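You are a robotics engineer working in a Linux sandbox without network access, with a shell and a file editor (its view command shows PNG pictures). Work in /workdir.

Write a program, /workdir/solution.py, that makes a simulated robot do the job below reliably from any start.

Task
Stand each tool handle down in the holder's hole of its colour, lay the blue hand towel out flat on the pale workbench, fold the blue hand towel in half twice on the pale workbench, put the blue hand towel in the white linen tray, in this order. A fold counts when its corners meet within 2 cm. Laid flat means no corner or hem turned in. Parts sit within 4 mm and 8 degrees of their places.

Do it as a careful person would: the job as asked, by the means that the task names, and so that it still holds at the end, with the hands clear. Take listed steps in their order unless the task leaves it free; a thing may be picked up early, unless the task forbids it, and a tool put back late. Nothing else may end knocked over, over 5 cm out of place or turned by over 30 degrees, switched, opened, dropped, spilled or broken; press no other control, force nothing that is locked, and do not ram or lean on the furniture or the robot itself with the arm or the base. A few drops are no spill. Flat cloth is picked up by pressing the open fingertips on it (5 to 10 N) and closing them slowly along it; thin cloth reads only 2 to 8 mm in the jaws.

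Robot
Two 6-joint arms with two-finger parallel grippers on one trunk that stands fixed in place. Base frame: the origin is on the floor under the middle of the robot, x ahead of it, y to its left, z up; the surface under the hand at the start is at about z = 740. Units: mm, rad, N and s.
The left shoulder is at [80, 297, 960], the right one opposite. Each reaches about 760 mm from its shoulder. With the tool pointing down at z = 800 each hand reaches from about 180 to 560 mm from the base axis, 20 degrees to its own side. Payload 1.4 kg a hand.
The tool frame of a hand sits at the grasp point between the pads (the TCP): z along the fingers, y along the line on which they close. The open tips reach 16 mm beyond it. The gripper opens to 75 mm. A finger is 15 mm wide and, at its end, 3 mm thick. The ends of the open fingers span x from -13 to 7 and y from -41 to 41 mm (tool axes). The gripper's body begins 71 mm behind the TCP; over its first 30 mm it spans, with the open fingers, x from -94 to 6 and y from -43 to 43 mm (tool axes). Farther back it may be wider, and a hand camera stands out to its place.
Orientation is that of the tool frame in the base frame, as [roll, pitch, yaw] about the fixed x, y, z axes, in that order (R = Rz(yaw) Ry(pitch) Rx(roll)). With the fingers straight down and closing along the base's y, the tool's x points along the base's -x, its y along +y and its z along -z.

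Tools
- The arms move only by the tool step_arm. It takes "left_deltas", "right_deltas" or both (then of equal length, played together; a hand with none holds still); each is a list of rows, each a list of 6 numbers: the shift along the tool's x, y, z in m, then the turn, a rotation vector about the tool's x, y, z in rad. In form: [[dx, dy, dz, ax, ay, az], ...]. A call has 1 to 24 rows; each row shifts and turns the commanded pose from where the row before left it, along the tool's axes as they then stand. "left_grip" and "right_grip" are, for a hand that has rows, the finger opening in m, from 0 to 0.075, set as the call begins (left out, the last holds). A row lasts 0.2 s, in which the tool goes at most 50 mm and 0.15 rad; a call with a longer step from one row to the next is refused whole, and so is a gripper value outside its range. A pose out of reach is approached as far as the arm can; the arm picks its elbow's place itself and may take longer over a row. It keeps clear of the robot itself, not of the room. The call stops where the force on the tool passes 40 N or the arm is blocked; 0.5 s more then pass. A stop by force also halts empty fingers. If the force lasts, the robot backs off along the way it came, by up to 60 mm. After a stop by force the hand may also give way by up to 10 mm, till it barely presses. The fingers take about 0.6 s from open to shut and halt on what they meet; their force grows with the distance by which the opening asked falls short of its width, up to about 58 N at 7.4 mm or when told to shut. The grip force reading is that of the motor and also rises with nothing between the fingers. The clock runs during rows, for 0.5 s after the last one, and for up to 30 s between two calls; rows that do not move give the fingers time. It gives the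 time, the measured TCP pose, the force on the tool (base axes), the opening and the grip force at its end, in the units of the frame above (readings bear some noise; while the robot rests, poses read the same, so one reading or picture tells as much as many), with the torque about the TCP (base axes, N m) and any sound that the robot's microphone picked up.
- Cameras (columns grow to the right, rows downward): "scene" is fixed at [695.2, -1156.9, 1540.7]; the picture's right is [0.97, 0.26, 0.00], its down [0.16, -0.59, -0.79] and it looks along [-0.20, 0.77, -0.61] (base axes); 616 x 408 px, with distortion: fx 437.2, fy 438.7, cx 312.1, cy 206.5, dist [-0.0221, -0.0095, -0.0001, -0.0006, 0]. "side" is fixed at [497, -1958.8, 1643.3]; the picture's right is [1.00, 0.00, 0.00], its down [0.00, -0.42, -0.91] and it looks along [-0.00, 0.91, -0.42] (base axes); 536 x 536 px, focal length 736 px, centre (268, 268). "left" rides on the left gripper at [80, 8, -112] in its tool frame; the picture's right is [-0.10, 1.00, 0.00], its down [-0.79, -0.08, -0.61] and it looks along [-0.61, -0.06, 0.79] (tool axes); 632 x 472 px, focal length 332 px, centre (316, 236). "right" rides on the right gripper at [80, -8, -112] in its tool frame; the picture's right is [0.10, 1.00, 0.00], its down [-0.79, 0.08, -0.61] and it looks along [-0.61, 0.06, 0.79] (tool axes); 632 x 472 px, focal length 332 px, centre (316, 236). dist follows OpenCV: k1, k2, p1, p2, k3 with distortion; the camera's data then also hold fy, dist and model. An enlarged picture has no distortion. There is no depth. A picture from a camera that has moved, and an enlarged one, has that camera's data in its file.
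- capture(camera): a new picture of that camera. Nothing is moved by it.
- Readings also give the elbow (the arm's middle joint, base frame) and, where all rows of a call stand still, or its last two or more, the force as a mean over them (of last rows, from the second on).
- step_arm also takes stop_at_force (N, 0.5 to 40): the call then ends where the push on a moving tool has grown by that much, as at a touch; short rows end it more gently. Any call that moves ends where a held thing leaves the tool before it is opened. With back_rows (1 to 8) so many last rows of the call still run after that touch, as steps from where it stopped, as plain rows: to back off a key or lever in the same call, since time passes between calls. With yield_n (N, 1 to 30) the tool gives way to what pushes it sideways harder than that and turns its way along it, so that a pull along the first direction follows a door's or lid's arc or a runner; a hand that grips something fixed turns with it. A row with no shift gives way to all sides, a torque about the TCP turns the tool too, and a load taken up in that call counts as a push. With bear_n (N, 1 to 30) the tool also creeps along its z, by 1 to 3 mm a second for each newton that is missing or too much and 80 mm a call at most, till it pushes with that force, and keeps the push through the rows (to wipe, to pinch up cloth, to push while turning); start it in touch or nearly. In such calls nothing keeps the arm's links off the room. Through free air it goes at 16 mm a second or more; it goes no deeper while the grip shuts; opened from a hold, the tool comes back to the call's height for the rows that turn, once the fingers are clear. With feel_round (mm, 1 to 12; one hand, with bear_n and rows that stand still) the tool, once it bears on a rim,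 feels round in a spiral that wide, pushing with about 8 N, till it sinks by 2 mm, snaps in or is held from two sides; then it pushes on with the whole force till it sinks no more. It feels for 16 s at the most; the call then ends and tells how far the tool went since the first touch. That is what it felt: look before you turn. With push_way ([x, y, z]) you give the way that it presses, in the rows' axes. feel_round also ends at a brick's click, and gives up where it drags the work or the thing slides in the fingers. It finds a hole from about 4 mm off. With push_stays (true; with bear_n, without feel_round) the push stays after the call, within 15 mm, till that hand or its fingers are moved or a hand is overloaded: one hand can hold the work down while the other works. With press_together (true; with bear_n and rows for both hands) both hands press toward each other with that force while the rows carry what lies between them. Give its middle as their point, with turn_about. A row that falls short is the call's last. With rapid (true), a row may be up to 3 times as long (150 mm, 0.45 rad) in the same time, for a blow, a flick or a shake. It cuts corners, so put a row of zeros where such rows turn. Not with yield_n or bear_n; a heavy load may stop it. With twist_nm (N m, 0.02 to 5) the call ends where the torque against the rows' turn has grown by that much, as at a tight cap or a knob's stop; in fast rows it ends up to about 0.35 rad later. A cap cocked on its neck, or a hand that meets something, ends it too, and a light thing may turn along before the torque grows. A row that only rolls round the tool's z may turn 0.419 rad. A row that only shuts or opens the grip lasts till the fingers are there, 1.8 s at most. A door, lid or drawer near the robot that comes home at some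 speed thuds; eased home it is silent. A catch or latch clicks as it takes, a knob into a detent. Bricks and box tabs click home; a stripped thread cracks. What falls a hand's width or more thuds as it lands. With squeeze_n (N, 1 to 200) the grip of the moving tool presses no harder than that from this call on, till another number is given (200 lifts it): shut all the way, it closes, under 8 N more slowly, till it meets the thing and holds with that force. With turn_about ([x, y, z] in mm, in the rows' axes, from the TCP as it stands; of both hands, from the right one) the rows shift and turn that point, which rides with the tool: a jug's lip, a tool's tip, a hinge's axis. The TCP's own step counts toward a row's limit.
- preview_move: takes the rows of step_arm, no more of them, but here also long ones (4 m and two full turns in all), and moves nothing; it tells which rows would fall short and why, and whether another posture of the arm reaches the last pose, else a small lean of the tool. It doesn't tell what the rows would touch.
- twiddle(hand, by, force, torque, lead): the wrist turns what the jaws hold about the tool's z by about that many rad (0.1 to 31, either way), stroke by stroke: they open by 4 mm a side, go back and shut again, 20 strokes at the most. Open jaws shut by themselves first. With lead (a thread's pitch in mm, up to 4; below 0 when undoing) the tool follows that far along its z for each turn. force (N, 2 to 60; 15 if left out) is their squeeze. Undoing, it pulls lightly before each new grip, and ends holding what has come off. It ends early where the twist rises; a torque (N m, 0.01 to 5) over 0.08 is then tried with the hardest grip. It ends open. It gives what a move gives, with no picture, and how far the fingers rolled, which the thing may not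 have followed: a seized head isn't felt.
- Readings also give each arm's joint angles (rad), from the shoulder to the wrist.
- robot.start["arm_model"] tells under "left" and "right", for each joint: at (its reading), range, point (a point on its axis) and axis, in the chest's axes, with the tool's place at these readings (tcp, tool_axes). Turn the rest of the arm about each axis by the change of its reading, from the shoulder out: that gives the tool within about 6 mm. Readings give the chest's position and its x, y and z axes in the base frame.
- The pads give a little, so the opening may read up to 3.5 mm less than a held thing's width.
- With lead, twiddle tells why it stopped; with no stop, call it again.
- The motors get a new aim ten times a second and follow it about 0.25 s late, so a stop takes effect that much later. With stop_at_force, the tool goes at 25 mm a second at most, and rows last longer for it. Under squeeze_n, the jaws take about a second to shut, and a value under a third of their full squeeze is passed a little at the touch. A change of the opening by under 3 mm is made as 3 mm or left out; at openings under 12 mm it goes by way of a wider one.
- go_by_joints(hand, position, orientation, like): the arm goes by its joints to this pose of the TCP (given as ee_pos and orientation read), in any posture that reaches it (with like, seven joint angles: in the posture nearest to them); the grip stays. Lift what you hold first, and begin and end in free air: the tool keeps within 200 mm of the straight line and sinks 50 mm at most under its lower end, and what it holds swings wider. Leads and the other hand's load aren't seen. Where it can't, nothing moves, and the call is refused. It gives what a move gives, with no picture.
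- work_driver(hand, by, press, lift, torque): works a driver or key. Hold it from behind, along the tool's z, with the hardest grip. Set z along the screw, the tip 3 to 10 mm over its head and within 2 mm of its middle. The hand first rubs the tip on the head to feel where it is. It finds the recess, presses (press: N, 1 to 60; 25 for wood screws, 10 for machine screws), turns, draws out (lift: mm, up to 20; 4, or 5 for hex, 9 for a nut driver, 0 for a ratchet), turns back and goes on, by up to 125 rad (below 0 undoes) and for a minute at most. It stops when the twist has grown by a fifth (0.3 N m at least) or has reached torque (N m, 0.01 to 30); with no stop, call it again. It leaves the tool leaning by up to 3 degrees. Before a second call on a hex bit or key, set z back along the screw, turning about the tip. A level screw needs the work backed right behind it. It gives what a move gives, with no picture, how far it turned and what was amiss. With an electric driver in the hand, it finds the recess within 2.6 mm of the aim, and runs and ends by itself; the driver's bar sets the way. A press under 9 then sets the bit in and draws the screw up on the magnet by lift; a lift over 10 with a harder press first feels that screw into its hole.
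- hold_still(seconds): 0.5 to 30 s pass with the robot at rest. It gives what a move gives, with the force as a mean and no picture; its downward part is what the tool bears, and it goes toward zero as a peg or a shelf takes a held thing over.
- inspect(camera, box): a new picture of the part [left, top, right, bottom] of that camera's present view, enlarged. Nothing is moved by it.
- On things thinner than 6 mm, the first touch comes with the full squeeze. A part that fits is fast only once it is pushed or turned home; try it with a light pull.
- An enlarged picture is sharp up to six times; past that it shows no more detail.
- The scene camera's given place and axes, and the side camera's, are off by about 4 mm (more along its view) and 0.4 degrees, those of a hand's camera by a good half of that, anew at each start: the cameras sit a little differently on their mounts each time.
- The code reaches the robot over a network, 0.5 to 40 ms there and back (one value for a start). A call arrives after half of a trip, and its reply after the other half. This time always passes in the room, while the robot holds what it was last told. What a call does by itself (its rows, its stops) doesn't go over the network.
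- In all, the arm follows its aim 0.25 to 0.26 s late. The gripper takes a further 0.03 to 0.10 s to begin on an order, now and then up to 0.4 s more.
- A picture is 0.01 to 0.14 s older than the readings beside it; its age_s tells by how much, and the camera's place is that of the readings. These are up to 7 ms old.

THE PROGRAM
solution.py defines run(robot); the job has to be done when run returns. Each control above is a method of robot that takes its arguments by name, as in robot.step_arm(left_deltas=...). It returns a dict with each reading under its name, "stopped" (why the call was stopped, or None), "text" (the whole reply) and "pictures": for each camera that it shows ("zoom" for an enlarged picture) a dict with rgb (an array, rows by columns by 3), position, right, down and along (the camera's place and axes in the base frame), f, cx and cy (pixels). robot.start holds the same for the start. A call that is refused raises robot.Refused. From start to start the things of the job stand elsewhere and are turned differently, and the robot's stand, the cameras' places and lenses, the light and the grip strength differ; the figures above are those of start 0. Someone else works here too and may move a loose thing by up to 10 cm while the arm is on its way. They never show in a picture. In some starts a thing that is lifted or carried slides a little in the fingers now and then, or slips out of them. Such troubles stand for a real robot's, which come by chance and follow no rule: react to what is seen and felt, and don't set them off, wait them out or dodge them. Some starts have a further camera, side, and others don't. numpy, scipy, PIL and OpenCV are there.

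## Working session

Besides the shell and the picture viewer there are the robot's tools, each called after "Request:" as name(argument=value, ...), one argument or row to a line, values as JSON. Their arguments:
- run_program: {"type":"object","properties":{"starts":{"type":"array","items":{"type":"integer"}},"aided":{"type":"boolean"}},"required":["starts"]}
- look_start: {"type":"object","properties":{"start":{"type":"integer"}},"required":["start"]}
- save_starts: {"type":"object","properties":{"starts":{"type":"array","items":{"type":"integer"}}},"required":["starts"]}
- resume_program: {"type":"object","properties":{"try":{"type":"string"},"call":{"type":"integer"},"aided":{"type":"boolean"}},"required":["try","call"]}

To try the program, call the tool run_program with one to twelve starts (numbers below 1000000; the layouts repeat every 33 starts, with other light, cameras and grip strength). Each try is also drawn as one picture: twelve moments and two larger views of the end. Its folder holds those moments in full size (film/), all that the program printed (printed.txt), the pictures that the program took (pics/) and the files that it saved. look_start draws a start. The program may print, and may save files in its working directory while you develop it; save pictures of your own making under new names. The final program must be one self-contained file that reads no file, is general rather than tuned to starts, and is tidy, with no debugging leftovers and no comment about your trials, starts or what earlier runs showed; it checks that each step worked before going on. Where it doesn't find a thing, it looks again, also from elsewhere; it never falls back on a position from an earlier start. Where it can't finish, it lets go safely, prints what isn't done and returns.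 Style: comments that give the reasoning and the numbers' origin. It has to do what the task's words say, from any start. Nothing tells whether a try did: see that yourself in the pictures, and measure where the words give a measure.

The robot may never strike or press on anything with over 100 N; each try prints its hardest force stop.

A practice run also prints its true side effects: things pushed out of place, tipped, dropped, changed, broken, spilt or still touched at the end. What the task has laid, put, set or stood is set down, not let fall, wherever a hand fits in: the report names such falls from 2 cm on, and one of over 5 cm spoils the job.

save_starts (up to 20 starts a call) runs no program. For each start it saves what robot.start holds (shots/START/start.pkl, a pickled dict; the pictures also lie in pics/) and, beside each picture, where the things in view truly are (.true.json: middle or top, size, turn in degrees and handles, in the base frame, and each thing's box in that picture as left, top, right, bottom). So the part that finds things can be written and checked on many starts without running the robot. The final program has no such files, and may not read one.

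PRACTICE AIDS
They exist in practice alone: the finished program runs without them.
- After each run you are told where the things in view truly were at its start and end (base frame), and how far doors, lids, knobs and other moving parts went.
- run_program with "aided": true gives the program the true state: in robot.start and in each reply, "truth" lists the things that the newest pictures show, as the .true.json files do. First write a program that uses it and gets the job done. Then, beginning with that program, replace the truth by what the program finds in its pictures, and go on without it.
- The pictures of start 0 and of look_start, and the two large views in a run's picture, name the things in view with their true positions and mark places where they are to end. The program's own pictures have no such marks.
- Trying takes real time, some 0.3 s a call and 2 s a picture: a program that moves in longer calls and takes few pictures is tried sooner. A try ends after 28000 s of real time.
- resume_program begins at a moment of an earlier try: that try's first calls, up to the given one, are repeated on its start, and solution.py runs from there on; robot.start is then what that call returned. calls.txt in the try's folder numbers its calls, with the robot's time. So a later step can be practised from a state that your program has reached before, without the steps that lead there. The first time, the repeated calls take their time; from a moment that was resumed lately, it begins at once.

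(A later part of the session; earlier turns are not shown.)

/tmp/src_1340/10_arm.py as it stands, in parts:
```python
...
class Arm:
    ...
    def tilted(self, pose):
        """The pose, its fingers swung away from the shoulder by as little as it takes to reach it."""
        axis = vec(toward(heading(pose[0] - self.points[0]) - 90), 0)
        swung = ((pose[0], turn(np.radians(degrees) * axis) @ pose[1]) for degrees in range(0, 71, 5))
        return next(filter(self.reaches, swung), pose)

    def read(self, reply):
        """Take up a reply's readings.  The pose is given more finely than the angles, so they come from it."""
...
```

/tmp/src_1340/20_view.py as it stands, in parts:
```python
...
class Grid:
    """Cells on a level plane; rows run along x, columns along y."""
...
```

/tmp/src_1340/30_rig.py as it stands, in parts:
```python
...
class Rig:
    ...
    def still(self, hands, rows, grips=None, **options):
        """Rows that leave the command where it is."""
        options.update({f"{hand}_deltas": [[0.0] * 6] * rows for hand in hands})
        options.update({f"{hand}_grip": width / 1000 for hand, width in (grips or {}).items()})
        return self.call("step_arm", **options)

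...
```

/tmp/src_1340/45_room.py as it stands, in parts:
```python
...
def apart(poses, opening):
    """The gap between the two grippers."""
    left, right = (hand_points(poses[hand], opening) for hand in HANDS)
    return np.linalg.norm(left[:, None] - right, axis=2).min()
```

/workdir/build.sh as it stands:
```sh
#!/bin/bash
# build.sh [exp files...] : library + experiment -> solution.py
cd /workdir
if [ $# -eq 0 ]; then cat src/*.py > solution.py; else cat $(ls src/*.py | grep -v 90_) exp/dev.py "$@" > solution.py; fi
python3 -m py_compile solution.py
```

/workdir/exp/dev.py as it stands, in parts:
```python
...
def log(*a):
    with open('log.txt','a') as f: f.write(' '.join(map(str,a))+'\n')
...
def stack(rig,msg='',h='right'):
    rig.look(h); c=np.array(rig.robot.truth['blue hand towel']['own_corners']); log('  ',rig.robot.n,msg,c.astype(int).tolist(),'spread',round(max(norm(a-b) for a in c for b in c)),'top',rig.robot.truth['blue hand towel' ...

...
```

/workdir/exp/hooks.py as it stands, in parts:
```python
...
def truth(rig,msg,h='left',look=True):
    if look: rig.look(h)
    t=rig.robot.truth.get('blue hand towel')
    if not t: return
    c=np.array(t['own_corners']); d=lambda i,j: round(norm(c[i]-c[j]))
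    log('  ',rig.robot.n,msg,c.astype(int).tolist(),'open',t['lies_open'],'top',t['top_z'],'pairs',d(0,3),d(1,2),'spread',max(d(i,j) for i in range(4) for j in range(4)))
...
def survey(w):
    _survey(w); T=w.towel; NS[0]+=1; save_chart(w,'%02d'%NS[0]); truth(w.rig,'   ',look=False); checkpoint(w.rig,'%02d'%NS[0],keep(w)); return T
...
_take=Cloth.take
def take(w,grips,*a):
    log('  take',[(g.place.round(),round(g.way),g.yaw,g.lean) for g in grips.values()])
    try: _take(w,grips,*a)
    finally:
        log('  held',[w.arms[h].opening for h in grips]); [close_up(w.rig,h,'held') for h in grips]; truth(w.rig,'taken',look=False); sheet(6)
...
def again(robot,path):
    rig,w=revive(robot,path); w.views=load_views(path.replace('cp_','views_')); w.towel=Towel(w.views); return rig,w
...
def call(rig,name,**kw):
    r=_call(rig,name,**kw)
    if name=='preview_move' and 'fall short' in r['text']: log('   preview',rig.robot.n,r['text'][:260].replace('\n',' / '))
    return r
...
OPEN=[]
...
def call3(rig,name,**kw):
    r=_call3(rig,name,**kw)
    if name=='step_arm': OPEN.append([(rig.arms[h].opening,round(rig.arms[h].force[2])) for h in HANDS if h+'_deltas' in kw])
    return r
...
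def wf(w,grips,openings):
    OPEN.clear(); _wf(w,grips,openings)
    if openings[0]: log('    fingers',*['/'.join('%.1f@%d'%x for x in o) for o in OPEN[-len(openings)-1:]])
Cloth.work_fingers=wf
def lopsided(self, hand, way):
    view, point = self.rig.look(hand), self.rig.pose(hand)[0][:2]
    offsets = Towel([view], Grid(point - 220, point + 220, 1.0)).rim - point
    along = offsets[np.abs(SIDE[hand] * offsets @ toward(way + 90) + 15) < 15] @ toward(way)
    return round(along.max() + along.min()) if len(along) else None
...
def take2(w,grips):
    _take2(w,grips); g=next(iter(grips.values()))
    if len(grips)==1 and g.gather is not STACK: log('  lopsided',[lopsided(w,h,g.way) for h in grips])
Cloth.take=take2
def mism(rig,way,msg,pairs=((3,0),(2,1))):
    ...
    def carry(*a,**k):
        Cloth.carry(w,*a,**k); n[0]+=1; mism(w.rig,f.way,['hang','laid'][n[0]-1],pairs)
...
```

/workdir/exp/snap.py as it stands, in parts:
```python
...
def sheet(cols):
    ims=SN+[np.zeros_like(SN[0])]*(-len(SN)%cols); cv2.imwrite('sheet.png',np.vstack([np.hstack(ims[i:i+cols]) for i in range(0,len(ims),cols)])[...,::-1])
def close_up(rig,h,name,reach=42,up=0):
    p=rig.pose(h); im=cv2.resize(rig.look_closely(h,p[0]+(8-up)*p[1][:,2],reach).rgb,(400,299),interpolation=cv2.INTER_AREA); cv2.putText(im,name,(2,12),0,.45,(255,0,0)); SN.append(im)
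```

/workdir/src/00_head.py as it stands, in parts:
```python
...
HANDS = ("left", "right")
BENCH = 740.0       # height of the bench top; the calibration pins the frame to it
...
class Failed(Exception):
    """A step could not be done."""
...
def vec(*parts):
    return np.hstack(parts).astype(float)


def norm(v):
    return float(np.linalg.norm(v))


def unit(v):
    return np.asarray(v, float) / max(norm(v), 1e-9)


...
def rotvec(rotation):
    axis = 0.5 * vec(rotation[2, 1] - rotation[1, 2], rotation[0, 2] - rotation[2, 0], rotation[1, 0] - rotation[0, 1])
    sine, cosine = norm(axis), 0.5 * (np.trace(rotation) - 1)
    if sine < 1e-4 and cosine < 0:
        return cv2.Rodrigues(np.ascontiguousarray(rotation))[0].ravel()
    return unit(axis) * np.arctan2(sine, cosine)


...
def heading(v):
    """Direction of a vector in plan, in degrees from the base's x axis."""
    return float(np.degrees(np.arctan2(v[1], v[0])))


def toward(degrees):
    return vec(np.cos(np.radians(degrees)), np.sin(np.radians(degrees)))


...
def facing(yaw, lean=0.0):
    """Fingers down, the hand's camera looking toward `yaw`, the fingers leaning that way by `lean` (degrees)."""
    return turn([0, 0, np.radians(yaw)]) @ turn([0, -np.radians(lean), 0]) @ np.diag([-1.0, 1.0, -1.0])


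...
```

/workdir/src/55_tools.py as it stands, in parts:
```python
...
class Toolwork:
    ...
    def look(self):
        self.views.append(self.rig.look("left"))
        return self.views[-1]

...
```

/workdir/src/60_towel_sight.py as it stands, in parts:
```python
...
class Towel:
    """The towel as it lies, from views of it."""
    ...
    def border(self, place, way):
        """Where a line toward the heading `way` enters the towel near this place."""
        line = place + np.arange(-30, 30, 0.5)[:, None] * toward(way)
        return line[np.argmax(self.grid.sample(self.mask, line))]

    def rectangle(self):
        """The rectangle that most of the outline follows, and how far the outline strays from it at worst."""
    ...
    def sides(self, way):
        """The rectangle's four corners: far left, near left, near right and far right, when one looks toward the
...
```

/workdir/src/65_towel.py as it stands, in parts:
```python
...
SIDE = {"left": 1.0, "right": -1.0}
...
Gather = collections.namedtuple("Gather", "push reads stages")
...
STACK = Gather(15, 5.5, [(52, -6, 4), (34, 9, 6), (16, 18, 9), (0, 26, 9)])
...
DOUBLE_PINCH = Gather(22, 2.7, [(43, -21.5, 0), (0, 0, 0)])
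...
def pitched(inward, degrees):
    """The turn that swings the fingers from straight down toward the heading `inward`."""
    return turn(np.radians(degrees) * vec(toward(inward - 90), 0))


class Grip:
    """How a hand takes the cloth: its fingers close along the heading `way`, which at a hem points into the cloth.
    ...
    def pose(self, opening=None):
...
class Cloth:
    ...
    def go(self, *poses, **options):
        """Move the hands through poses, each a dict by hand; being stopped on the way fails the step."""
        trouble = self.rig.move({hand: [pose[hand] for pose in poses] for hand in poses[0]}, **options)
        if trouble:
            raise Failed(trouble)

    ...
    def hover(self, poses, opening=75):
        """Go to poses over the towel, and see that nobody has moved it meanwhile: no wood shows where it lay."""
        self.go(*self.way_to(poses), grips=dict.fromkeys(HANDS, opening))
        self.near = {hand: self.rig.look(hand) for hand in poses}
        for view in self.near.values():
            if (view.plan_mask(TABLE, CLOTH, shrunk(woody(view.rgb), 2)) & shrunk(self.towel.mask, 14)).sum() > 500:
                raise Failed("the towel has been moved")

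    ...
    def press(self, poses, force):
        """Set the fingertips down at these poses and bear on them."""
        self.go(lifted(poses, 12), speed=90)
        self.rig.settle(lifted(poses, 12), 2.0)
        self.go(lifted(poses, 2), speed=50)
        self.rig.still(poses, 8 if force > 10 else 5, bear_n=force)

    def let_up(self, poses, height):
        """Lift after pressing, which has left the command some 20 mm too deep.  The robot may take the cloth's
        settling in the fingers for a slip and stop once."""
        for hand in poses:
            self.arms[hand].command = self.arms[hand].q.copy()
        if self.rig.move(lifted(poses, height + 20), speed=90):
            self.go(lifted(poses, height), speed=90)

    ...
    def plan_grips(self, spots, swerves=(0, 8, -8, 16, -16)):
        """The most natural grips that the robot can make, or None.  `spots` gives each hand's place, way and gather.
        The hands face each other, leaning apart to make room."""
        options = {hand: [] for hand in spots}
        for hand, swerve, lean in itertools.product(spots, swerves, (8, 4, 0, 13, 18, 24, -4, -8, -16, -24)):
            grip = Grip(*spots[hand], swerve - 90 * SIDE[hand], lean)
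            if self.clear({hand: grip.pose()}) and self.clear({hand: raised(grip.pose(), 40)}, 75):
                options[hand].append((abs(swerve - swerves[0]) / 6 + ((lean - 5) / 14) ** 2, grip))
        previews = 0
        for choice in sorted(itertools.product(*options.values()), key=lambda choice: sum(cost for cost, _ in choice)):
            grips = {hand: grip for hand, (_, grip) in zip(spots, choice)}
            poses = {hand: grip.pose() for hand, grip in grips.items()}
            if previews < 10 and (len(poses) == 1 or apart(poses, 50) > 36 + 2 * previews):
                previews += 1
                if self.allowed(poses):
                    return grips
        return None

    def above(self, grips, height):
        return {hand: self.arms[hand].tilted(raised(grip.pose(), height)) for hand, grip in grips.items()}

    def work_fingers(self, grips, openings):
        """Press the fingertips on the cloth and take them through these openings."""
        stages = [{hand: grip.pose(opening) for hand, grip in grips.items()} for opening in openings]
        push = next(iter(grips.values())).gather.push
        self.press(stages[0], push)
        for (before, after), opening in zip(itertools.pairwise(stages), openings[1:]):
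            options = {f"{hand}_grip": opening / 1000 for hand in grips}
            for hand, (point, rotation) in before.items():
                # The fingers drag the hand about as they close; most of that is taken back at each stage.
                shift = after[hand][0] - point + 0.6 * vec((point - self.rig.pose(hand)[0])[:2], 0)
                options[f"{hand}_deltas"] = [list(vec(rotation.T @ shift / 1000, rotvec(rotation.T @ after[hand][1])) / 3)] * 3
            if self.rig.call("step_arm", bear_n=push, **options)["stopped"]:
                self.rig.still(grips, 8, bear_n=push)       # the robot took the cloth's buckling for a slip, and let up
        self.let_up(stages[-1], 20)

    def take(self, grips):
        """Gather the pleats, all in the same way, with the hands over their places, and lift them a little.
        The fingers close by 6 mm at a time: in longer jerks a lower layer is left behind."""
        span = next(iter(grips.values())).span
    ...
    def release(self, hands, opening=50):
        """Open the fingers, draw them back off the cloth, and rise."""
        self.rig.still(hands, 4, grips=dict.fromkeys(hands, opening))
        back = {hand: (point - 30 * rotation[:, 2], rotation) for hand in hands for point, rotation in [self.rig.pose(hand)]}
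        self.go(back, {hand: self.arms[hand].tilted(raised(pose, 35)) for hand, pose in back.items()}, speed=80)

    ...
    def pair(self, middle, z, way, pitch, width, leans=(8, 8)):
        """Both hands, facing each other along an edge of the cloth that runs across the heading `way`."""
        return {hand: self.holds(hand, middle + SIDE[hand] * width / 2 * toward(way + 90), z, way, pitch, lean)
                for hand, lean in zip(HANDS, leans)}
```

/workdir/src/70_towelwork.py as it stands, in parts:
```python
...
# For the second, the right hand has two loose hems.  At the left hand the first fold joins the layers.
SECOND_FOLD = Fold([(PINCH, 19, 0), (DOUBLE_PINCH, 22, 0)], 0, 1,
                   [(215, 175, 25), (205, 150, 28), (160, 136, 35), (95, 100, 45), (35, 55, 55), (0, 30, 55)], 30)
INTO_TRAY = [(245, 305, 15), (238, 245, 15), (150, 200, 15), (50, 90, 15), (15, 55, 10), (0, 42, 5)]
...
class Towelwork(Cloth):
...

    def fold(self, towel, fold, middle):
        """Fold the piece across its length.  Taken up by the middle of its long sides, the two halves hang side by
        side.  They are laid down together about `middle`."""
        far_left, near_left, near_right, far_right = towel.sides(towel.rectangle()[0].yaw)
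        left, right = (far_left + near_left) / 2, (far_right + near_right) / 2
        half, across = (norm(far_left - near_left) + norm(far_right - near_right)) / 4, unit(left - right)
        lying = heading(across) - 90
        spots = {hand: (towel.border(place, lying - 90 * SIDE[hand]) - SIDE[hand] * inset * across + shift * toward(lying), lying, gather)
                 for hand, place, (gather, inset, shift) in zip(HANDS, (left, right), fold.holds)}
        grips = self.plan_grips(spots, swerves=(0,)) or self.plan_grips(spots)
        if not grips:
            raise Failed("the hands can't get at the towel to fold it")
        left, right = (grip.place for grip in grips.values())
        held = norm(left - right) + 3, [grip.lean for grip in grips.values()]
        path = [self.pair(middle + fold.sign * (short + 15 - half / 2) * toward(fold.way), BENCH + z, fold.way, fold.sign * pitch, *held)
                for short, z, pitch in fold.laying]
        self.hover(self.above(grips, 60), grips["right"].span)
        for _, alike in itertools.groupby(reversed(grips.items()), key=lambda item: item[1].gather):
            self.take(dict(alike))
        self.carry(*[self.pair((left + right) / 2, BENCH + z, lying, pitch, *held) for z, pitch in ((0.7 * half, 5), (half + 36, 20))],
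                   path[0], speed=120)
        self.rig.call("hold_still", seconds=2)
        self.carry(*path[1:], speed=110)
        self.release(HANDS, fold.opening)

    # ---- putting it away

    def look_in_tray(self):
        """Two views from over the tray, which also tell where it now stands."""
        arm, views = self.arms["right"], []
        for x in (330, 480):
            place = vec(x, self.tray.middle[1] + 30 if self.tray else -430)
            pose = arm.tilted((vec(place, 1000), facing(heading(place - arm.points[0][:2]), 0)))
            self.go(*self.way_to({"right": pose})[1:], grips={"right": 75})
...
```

```bash
cd /workdir; python3 - <<'Q'
p='src/65_towel.py'; s=open(p).read()
old=s[s.index('    def work_fingers'):s.index('    def take(')]
new='''    def work_fingers(self, grips, openings):
        """Press the fingertips on the cloth and take them through these openings.  Hand and fingers move by turns:
        if both move at once, the robot takes the cloth's buckling for a slip, and lets up."""
        stages = [{hand: grip.pose(opening) for hand, grip in grips.items()} for opening in openings]
        push = next(iter(grips.values())).gather.push
        self.press(stages[0], push)
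        for (before, after), opening in zip(itertools.pairwise(stages), openings[1:]):
            rows = {}
            for hand, (point, rotation) in before.items():
                # The fingers drag the hand about as they close; most of that is taken back at each stage.
                shift = after[hand][0] - point + 0.6 * vec((point - self.rig.pose(hand)[0])[:2], 0)
                rows[f"{hand}_deltas"] = [list(vec(rotation.T @ shift / 1000, rotvec(rotation.T @ after[hand][1])))]
            if self.rig.call("step_arm", bear_n=push, **rows)["stopped"]:
                self.rig.still(grips, 8, bear_n=push)
            self.rig.still(grips, 2, grips=dict.fromkeys(grips, opening), bear_n=push)
        self.let_up(stages[-1], 10)

'''
s=s.replace(old,new)
s=s.replace("options[hand].append((abs(swerve - swerves[0]) / 6 + ((lean - 5) / 14) ** 2, grip))",
 "# Pressed while it leans, a hand skates inward, so the one that presses harder leans less.\n                options[hand].append((abs(swerve - swerves[0]) / 6 + grip.gather.push * ((lean - 5) / 40) ** 2, grip))")
open(p,'w').write(s)

p='src/70_towelwork.py'; s=open(p).read()
old=s[s.index('    def fold(self'):s.index('    # ---- putting it away')]
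new='''    def aim(self, hand, grip, inset, length):
        """Correct a grip by the hand's own view of its side of the piece; both ends may be in it, `length` apart."""
        near = Towel([self.rig.look(hand)], Grid(grip.place - 200, grip.place + 200, 1.0))
        inward = toward(grip.way - 90 * SIDE[hand])
        grip.place = near.border(grip.place - inset * inward, heading(inward)) + inset * inward
        offsets = near.rim - grip.place
        along = offsets[np.abs(offsets @ inward - 10) < 10] @ toward(grip.way)
        if len(along) and abs(np.ptp(along) - length) < 14:
            grip.place += (along.max() + along.min()) / 2 * toward(grip.way)

    def fold(self, towel, fold, middle):
        """Fold the piece across its length.  Taken up by the middle of its long sides, the two halves hang side by
        side.  They are laid down together about `middle`."""
        far_left, near_left, near_right, far_right = towel.sides(towel.rectangle()[0].yaw)
        left, right = (far_left + near_left) / 2, (far_right + near_right) / 2
        half, across = (norm(far_left - near_left) + norm(far_right - near_right)) / 4, unit(left - right)
        lying = heading(across) - 90
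        spots = {hand: (towel.border(place, lying - 90 * SIDE[hand]) - SIDE[hand] * inset * across + shift * toward(lying), lying, gather)
                 for hand, place, (gather, inset, shift) in zip(HANDS, (left, right), fold.holds)}
        grips = self.plan_grips(spots, swerves=(0,)) or self.plan_grips(spots)
        if not grips:
            raise Failed("the hands can't get at the towel to fold it")
        self.hover(self.above(grips, 75), grips["left"].span)
        if grips["left"].gather is grips["right"].gather:
            self.take(grips)
        else:       # one after the other; the first draws the cloth a little toward itself
            for (hand, grip), (_, inset, _) in zip(grips.items(), fold.holds):
                self.aim(hand, grip, inset, 2 * half)
                self.take({hand: grip})
        left, right = (grip.place for grip in grips.values())
        held = norm(left - right) + 3, [grip.lean for grip in grips.values()]
        path = [self.pair(middle + fold.sign * (short + 15 - half / 2) * toward(fold.way), BENCH + z, fold.way, fold.sign * pitch, *held)
                for short, z, pitch in fold.laying]
        self.carry(*[self.pair((left + right) / 2, BENCH + z, lying, pitch, *held) for z, pitch in ((0.7 * half, 5), (half + 36, 20))],
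                   path[0], speed=120)
        self.rig.call("hold_still", seconds=2)
        self.carry(*path[1:], speed=110)
        self.release(HANDS, fold.opening)

'''
s=s.replace(old,new)
s=s.replace("(DOUBLE_PINCH, 22, 0)","(DOUBLE_PINCH, 21, 0)")
open(p,'w').write(s)
p='exp/hooks.py'; s=open(p).read()
s=s.replace("if name=='step_arm': OPEN.append(","if name=='step_arm' and any(k.endswith('_grip') for k in kw): OPEN.append(")
s=s.replace("OPEN[-len(openings)-1:]","OPEN")
s=s.replace("    if len(grips)==1 and g.gather is not STACK: log('  lopsided',[lopsided(w,h,g.way) for h in grips])\n","")
s+='''_aim=Towelwork.aim
def aim(w,h,g,*a):
    p=g.place.copy(); _aim(w,h,g,*a); log('  aim',h,'along %.1f inward %.1f'%((g.place-p)@toward(g.way),(g.place-p)@toward(g.way-90*SIDE[h])))
Towelwork.aim=aim
'''
open(p,'w').write(s)
Q
cat > exp/t82.py <<'Q'
def trial(w,gather,name,lean=4,fromcorner=60):
    rig=w.rig; towel=w.towel; arm=w.arms['right']
    far_left, near_left, near_right, far_right = towel.sides(0)
    along = (far_left + near_left - far_right - near_right) / 2
    length, way = norm(along), heading(along)
    grip=Grip(far_right + fromcorner * unit(near_right - far_right), way, gather, 270, lean); grips={'right':grip}
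    w.hover(w.above(grips,60),grip.span); p=grip.place.copy()
    grip.place=Towel([w.near['right']],Grid(p-100,p+100,.5)).border(p,way); log('TRIAL',name,'border moved %.1f'%((grip.place-p)@toward(way)))
    c=np.array(rig.robot.truth['blue hand towel']['own_corners'])[[3,0,1,2],:2]@toward(way); log('   stagger bottom..top',c-c.min())
    w.go(w.above(grips,40),grips={'right':grip.span}); w.work_fingers(grips,[*range(grip.span,12,-6),0])
    close_up(rig,'right',name+' %.1f'%arm.opening,45); sheet(6)
    c=np.array(rig.robot.truth['blue hand towel']['own_corners'])[[3,0,1,2]]-arm.pose[0]; log('   held',arm.opening,'hems along',c[:,:2]@toward(way),'z',c[:,2])
    def at(short,z,pitch): return {'right':arm.tilted((vec(p+(short+20)*toward(way),BENCH+z),pitched(way,pitch)@facing(way-90)))}
    w.carry(at(0.2*length,0.5*length,0),at(0.5*length,length+75,0),at(*INTO_TRAY[0]),speed=120); rig.call('hold_still',seconds=1.5)
    c=stack(rig,'hang')
    w.carry(*[at(*s) for s in INTO_TRAY[1:]],speed=110); w.release(['right'],40)
    w.survey(); c=np.array(rig.robot.truth['blue hand towel']['own_corners'])
    if max(norm(a-b) for a in c for b in c)>30: raise RuntimeError('spoilt')
def main(robot):
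    rig,w=again(robot,'122_start444/cp_05')
    w.fold(w.towel,SECOND_FOLD,vec(435,w.y-20)); w.survey()
    trial(w,STACK,'old')
    trial(w,Gather(15,5,[(52,-6,4),(34,12,6),(16,30,10),(0,44,10)]),'first finger does all')
    trial(w,Gather(15,5,[(67,-7,3.5),(34,20,6),(16,34,10),(0,44,10)]),'four segments')
    trial(w,Gather(12,5,[(43,-5,5),(25,10,8),(0,28,10)]),'short')
Q
./build.sh exp/snap.py exp/hooks.py exp/t82.py
```

```text
(no output)
```

Request:
resume_program(
  try="122_start444",
  call=156,
  aided=true,
)

```text
start 444: the program ran to its end; ended at 466 s after 200 calls; force stops 0; side effects: none; picture: runs/126_start444/film.png
truly, at the start (base frame, mm): clay tool holder middle [562.0, 240.0, 771.0], turned -90.0 degrees; red round brush middle [302.0, 245.0, 767.0], turned 135.0 degrees; blue flat brush middle [347.0, 246.0, 767.0], turned 135.0 degrees; green loop tool middle [392.0, 243.0, 767.0], turned 134.0 degrees; yellow ball tool middle [437.0, 245.0, 767.0], turned 139.0 degrees; black paddle tool middle [482.0, 244.0, 767.0], turned 137.0 degrees; blue hand towel middle [421.0, -158.0, 757.0], its own corners [[488.0, -135.0, 741.0], [516.0, -221.0, 789.0], [389.0, -272.0, 741.0], [226.0, -81.0, 734.0]], 35% lying open; pale workbench top [582.0, -150.0, 740.0], turned -90.0 degrees; kit tray top [478.0, -478.0, 744.0], turned -101.0 degrees; tool rest middle [392.0, 274.0, 757.0], turned -90.0 degrees; tool board middle [437.0, 240.0, 744.0], turned -90.0 degrees
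truly, at the end (base frame, mm): clay tool holder middle [562.0, 240.0, 771.0], turned -90.0 degrees; red round brush middle [302.0, 245.0, 767.0], turned 135.0 degrees; blue flat brush middle [347.0, 246.0, 767.0], turned 135.0 degrees; green loop tool middle [392.0, 243.0, 767.0], turned 134.0 degrees; yellow ball tool middle [437.0, 245.0, 767.0], turned 139.0 degrees; black paddle tool middle [482.0, 244.0, 767.0], turned 137.0 degrees; blue hand towel middle [446.0, -85.0, 748.0], its own corners [[525.0, -177.0, 741.0], [519.0, -179.0, 748.0], [520.0, -187.0, 741.0], [528.0, -158.0, 741.0]], 24% lying open; pale workbench top [582.0, -150.0, 740.0], turned -90.0 degrees; kit tray top [478.0, -478.0, 744.0], turned -101.0 degrees; tool board middle [437.0, 240.0, 744.0], turned -90.0 degrees; tool rest middle [392.0, 274.0, 757.0], turned -90.0 degrees; white linen tray middle [478.0, -478.0, 755.0], turned -101.0 degrees
```

```bash
cd /workdir; d=$(ls -d runs/* | tail -1); cat $d/log.txt | grep -v CHECKP | sed 's/array//g' | cut -c1-180; cp $d/sheet.png /tmp/m.png
```

```text
  aim left along 3.2 inward 9.5
  take [(([484., -14.]), -31, -90.0, 18)]
    fingers 31.1@7 24.5@9 19.1@9 12.5@10 1.8@9
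  held [1.8]
   184 taken [[260, -97, 741], [514, -249, 741], [512, -258, 741], [259, -106, 741]] open 0.48 top 764.0 pairs 9 9 spread 299
  aim right along 1.1 inward 2.0
  take [(([ 388., -172.]), -31, 90.0, 4)]
    fingers 37.0@22 30.9@23 24.9@23 19.0@23 12.7@22 3.3@23
  held [3.2]
   203 taken [[272, -122, 741], [498, -249, 741], [494, -257, 741], [275, -133, 741]] open 0.45 top 764.0 pairs 11 9 spread 260
    206 hang [-3  4  0] [21  7  1] [29 10 -2] pitch [21, 22] elbow [0.73, 1.07] F [7, 7]
    210 laid [-1  4 -1] [2 7 2] [2 5 3] pitch [49, 53] elbow [2.38, 2.72] F [2, 3]
   01 222 open 0.26 top 762.0 rect [449.  -83.7] -90 [232.2 149.6] stray 6 area 34960.0 edges [7, 2, 5, 5]
   222     [[520, -202, 742], [521, -195, 744], [521, -197, 745], [518, -198, 741]] open 0.26 top 762.0 pairs 5 2 spread 7
TRIAL old border moved -0.5
   stagger bottom..top [4. 0. 7. 5.]
   ! 234 ['stopped in row 1 (right hand): the held thing left the tool; the commanded pose is now the measured one']
    fingers 43.9@1 39.9@8 33.7@14 27.7@15 22.0@17 15.0@17 10.6@18
   held 8.0 hems along [-21.2 -16.1   0.9  -8.1] z [-11.2   4.8  13.8   6.8]
   251 hang [[504, 48, 1008], [502, 63, 1033], [508, 57, 1026], [503, 52, 1002]] spread 33 top 1039.0
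   02 265 open 0.24 top 767.0 rect [447.1 -86.3] -90 [226.9 143.9] stray 5 area 32984.0 edges [2, 7, 19, 13]
   265     [[521, -191, 741], [520, -191, 743], [522, -197, 741], [522, -178, 741]] open 0.24 top 767.0 pairs 13 7 spread 19
TRIAL first finger does all border moved -3.0
   stagger bottom..top [19.  6.  6.  0.]
   ! 281 ['stopped in row 1 (right hand): the held thing left the tool; the commanded pose is now the measured one']
    fingers 46.8@15 40.6@16 34.2@2 28.1@8 21.9@12 15.0@15 10.8@17
   held 8.1 hems along [-10.1  -7.1  -4.1  -8.1] z [-19.9  -7.9  -2.9  -2.9]
   294 hang [[516, 66, 1021], [497, 67, 1037], [513, 61, 1030], [514, 66, 1010]] spread 32 top 1044.0
   03 308 open 0.24 top 767.0 rect [440.6 -81.5] -89 [216.4 144.7] stray 8 area 31772.0 edges [14, 16, 23, 15]
   308     [[516, -181, 741], [508, -180, 752], [515, -189, 741], [518, -166, 741]] open 0.24 top 767.0 pairs 15 16 spread 23
TRIAL four segments border moved 0.5
   stagger bottom..top [23.  8.  9.  0.]
   ! 323 ['stopped in row 2 (right hand): the held thing left the tool; the commanded pose is now the measured one']
   ! 335 ['stopped in row 2 (right hand): the held thing left the tool; the commanded pose is now the measured one']
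    fingers 60.8@15 55.4@16 49.4@16 43.2@8 36.4@13 30.6@15 25.2@16 18.1@17 12.4@17 7.4@14
   held 7.2 hems along [ -3.1  -5.2 -10.1 -15.1] z [-19.5 -14.5  -9.5 -15.5]
   342 hang [[513, 77, 1032], [506, 71, 1033], [510, 68, 1026], [511, 81, 1025]] spread 14 top 1054.0
   04 356 open 0.24 top 767.0 rect [444.1 -81.1] -88 [212.4 147.6] stray 13 area 31873.0 edges [9, 11, 30, 19]
   356     [[525, -177, 741], [519, -179, 748], [520, -187, 741], [528, -158, 741]] open 0.24 top 767.0 pairs 19 11 spread 30
PRINT EXC RuntimeError('spoilt') [('main', 1982), ('trial', 1976)]
```

View /tmp/m.png

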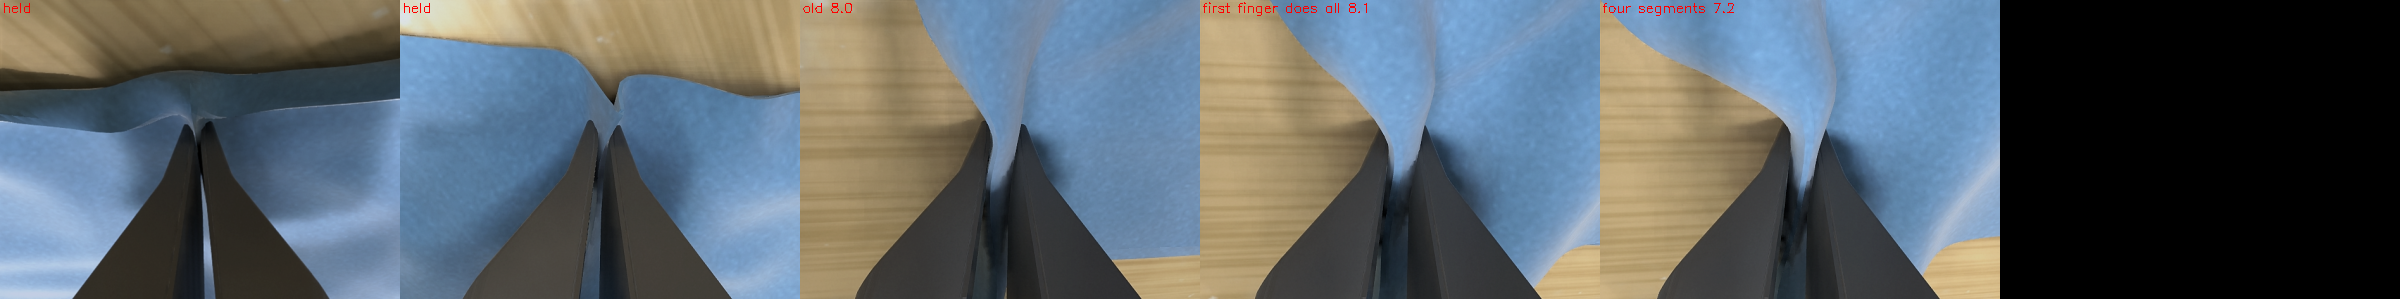

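```bash
cd /workdir && cat build.sh && wc -l src/*.py && cat src/00_head.py src/10_arm.py
```

```text
#!/bin/bash
# build.sh [exp files...] : library + experiment -> solution.py
cd /workdir
if [ $# -eq 0 ]; then cat src/*.py > solution.py; else cat $(ls src/*.py | grep -v 90_) exp/dev.py "$@" > solution.py; fi
python3 -m py_compile solution.py
   94 src/00_head.py
  157 src/10_arm.py
   92 src/20_view.py
  128 src/30_rig.py
  146 src/40_calib.py
   44 src/45_room.py
  119 src/50_tool_sight.py
  289 src/55_tools.py
  145 src/60_towel_sight.py
  237 src/65_towel.py
  254 src/70_towelwork.py
   16 src/90_run.py
 1721 total
"""Stand five clay tools in their holder, then spread, fold twice and put away a hand towel.

Units are mm, rad and N in the robot's base frame.  A pose is a pair (point, rotation matrix).
"""
import collections
import contextlib
import itertools

import cv2
import numpy as np
from scipy import ndimage, optimize

HANDS = ("left", "right")
BENCH = 740.0       # height of the bench top; the calibration pins the frame to it
TIP = 16.0          # the fingertips reach this far beyond the TCP
UP = np.array([0.0, 0.0, 1.0])


class Failed(Exception):
    """A step could not be done."""


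class OutOfReach(Failed):
    """No posture of the arm gives the pose."""


# ---------------------------------------------------------------- geometry

def vec(*parts):
    return np.hstack(parts).astype(float)


def norm(v):
    return float(np.linalg.norm(v))


def unit(v):
    return np.asarray(v, float) / max(norm(v), 1e-9)


def turn(rotvec):
    return cv2.Rodrigues(np.asarray(rotvec, float))[0]


def rotvec(rotation):
    axis = 0.5 * vec(rotation[2, 1] - rotation[1, 2], rotation[0, 2] - rotation[2, 0], rotation[1, 0] - rotation[0, 1])
    sine, cosine = norm(axis), 0.5 * (np.trace(rotation) - 1)
    if sine < 1e-4 and cosine < 0:
        return cv2.Rodrigues(np.ascontiguousarray(rotation))[0].ravel()
    return unit(axis) * np.arctan2(sine, cosine)


def squared(matrix):
    """The rotation nearest to a matrix whose entries were rounded."""
    left, _, right = np.linalg.svd(matrix)
    return left @ right


def heading(v):
    """Direction of a vector in plan, in degrees from the base's x axis."""
    return float(np.degrees(np.arctan2(v[1], v[0])))


def toward(degrees):
    return vec(np.cos(np.radians(degrees)), np.sin(np.radians(degrees)))


def wrap(degrees):
    return (degrees + 180.0) % 360.0 - 180.0


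def cross(a, b):
    return a[..., 0] * b[..., 1] - a[..., 1] * b[..., 0]


def fit_line(points):
    """A point on the line, its direction from first to last, and the points' scatter about it."""
    middle = points.mean(axis=0)
    spread, axes = np.linalg.svd(points - middle, full_matrices=False)[1:]
    return middle, axes[0] * np.sign(axes[0] @ (points[-1] - points[0])), spread[1] / np.sqrt(len(points))


def facing(yaw, lean=0.0):
    """Fingers down, the hand's camera looking toward `yaw`, the fingers leaning that way by `lean` (degrees)."""
    return turn([0, 0, np.radians(yaw)]) @ turn([0, -np.radians(lean), 0]) @ np.diag([-1.0, 1.0, -1.0])


def between(a, b, share):
    return a[0] + share * (b[0] - a[0]), a[1] @ turn(share * rotvec(a[1].T @ b[1]))


def raised(pose, height):
    return pose[0] + height * UP, pose[1]


# ---------------------------------------------------------------- the arms

class Arm:
    """Kinematics of one arm: as its motors read (nominal), and as it truly stands."""

    JOINTS = [0, 1, 3, 4, 5, 6]     # the third of the seven listed joints is a dummy
    # Measured on this arm: how far each motor trails its command (friction), how far the link trails
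    # the motor (gear play), and how far it bends per N m of its own weight.
    FRICTION = np.array([5.0, 12.0, 12.0, 7.0, 6.0, 6.0]) * 1e-3
    PLAY = np.radians([0.15, 0.06, 0.02, 0.08, 0.06, 0.10])
    FLEX = np.radians([0.0, 0.04, 0.10, 0.50, 0.85, 0.50])
    MASSES = np.array([1.2, 1.0, 0.45, 0.4, 0.7])       # kg, upper arm to gripper
    MIDDLING = vec(0.4, 0.4, 1.6, 1.0, 1.57, 0.2)       # a posture from which to seek others
    # Spread of the errors that differ at each start: joint zeros, the base's shift and tilt,
    # the camera's shift and turn on its mount.
    SPREAD = vec(np.radians([0.3, 0.4, 0.4, 3.0, 3.0, 3.0]), [12.0] * 3, np.radians([0.4, 0.6]),
                 [2.5] * 3, np.radians([0.25] * 3))

    def __init__(self, hand, start):
        model = start["arm_model"][hand]
        self.hand = hand
        self.side = 1.0 if hand == "left" else -1.0
        self.zero = np.array(model["at"])[self.JOINTS]
        self.limits = np.array(model["range"])[self.JOINTS]
        self.axes = np.array([unit(model["axis"][j]) for j in self.JOINTS])
        self.points = np.array(model["point"])[self.JOINTS] + start["chest position"]
        self.home = vec(model["tcp"]) + start["chest position"], squared(np.array(model["tool_axes"]).T)
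        self.errors = np.zeros(len(self.SPREAD))
        self.read(start)
        self.command = self.q.copy()        # the joint angles that the motors are told, as far as known
        self.picture = picture = start["pictures"][hand]
        point, rotation = self.chain(self.q)[:2]
        self.mount = rotation.T @ (picture["position"] - point), squared(rotation.T @ camera_axes(picture))

    def chain(self, q):
        """TCP point and rotation, and each joint's point and axis, for these angles."""
        rotation, shift = np.eye(3), np.zeros(3)
        points, axes = np.empty((6, 3)), np.empty((6, 3))
        for j in range(6):
            points[j], axes[j] = rotation @ self.points[j] + shift, rotation @ self.axes[j]
            rotation = rotation @ turn(self.axes[j] * (q[j] - self.zero[j]))
            shift = points[j] - rotation @ self.points[j]
        return rotation @ self.home[0] + shift, rotation @ self.home[1], points, axes

    def bend(self, q):
        tcp, _, points, axes = self.chain(q)
        centres = np.array([(points[1] + points[2]) / 2, (points[2] + points[3]) / 2, (points[3] + points[4]) / 2,
                            points[5], 0.6 * points[5] + 0.4 * tcp])
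        torque = np.zeros(6)
        for j in range(1, 6):
            lever = self.MASSES[j - 1:] @ (centres[j - 1:] - points[j])
            torque[j] = 9.81e-3 * (lever[0] * axes[j, 1] - lever[1] * axes[j, 0])
        return self.FLEX * torque

    def links(self):
        """Link angles as they stand now, but for the unknown joint zeros."""
        return self.q + self.bend(self.q) - self.PLAY * np.clip((self.command - self.q) / self.FRICTION, -1, 1)

    def true_pose(self, links, errors=None):
        errors = self.errors if errors is None else errors
        point, rotation = self.chain(links + errors[:6])[:2]
        tilt = turn(vec(errors[9:11], 0))
        return tilt @ (point - self.points[0]) + self.points[0] + errors[6:9], tilt @ rotation

    def true_mount(self, errors=None):
        errors = self.errors if errors is None else errors
        return self.mount[0] + errors[11:14], turn(errors[14:17]) @ self.mount[1]

    def camera_pose(self, pose, errors=None):
        offset, axes = self.true_mount(errors)
        return pose[0] + pose[1] @ offset, pose[1] @ axes

    @property
    def pose(self):
        return self.true_pose(self.links())

    def invert(self, pose, q):
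        """Newton's method on the nominal chain, from the posture q."""
        q = q.copy()
        for _ in range(25):
            point, rotation, points, axes = self.chain(q)
            miss = vec(pose[0] - point, 200 * rotvec(pose[1] @ rotation.T))
            if norm(miss) < 0.02:
                return q
            jacobian = np.vstack([np.cross(axes, point - points).T, 200 * axes.T])
            step = np.linalg.solve(jacobian.T @ jacobian + 4 * np.eye(6), jacobian.T @ miss)
            q += step * min(1.0, 0.5 / np.abs(step).max())
        raise OutOfReach(f"the {self.hand} hand can't reach {np.round(pose[0])}")

    def solve(self, pose, seed=None, margin=0.03):
        """Motor angles that truly put the TCP at the pose."""
        tilt = turn(vec(self.errors[9:11], 0))
        nominal = tilt.T @ (pose[0] - self.points[0] - self.errors[6:9]) + self.points[0], tilt.T @ pose[1]
        q = self.invert(nominal, self.q if seed is None else seed) - self.errors[:6]
        q[5] = np.radians(wrap(np.degrees(q[5])))
        q -= self.bend(q)
        # The elbow is straight at 0.24 rad; near there the hand can no longer be steered.
        if q[2] < 0.45 or np.any(q < self.limits[:, 0] + margin) or np.any(q > self.limits[:, 1] - margin):
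            raise OutOfReach(f"the {self.hand} hand can't reach {np.round(pose[0])}")
        return q

    def reaches(self, *poses):
        q = self.MIDDLING
        try:
            for pose in poses:
                q = self.solve(pose, q, margin=0.07)
        except OutOfReach:
            return False
        return True

    def eased(self, pose):
        """The pose, turned toward the arm's easiest attitude by as little as it takes to reach it."""
        easy = pose[0], facing(heading(pose[0] - self.points[0]), 35)
        return next(filter(self.reaches, (between(pose, easy, share) for share in np.linspace(0, 1, 11))), pose)

    def tilted(self, pose):
        """The pose, its fingers swung away from the shoulder by as little as it takes to reach it."""
        axis = vec(toward(heading(pose[0] - self.points[0]) - 90), 0)
        swung = ((pose[0], turn(np.radians(degrees) * axis) @ pose[1]) for degrees in range(0, 71, 5))
        return next(filter(self.reaches, swung), pose)

    def read(self, reply):
        """Take up a reply's readings.  The pose is given more finely than the angles, so they come from it."""
        roll, pitch, yaw = reply[f"{self.hand}_orientation"]
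        pose = vec(reply[f"{self.hand}_ee_pos"]), turn([0, 0, yaw]) @ turn([0, pitch, 0]) @ turn([roll, 0, 0])
        self.q = np.array(reply[f"{self.hand}_joint angles"])[self.JOINTS]
        try:
            self.q = self.invert(pose, self.q)
        except OutOfReach:
            pass
        self.opening = reply[f"{self.hand}_opening"]
        self.force = vec(reply.get(f"{self.hand}_mean force", reply[f"{self.hand}_force"]))

    def commands(self, poses):
        """Motor commands along the poses, each joint led by its friction and play the way that it moves."""
        known = {-1: self.q}
        for k, pose in enumerate(poses):
            try:
                known[k] = self.solve(pose, known[max(known)])
            except OutOfReach:      # a stretch that is out of reach is bridged in the joints
                if k == len(poses) - 1 or self.reaches(pose):
                    known[k] = self.solve(pose, self.MIDDLING)
        angles = np.array([np.interp(range(len(poses)), list(known), joint) for joint in zip(*known.values())]).T
        q, lead, out = self.q, self.command - self.q, []
        for ahead in angles:
            moves = np.abs(ahead - q) > self.PLAY + 0.0008
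            lead = np.where(moves, (self.FRICTION + self.PLAY) * np.sign(ahead - q), lead)
            q = np.where(moves, ahead, q)
            out.append(q + lead)
        return out

    def row(self, a, b):
        """The row of step_arm that takes the command from the angles a to b."""
        (p, r), (p2, r2) = self.chain(a)[:2], self.chain(b)[:2]
        return vec(r.T @ (p2 - p) / 1000, rotvec(r.T @ r2))
```

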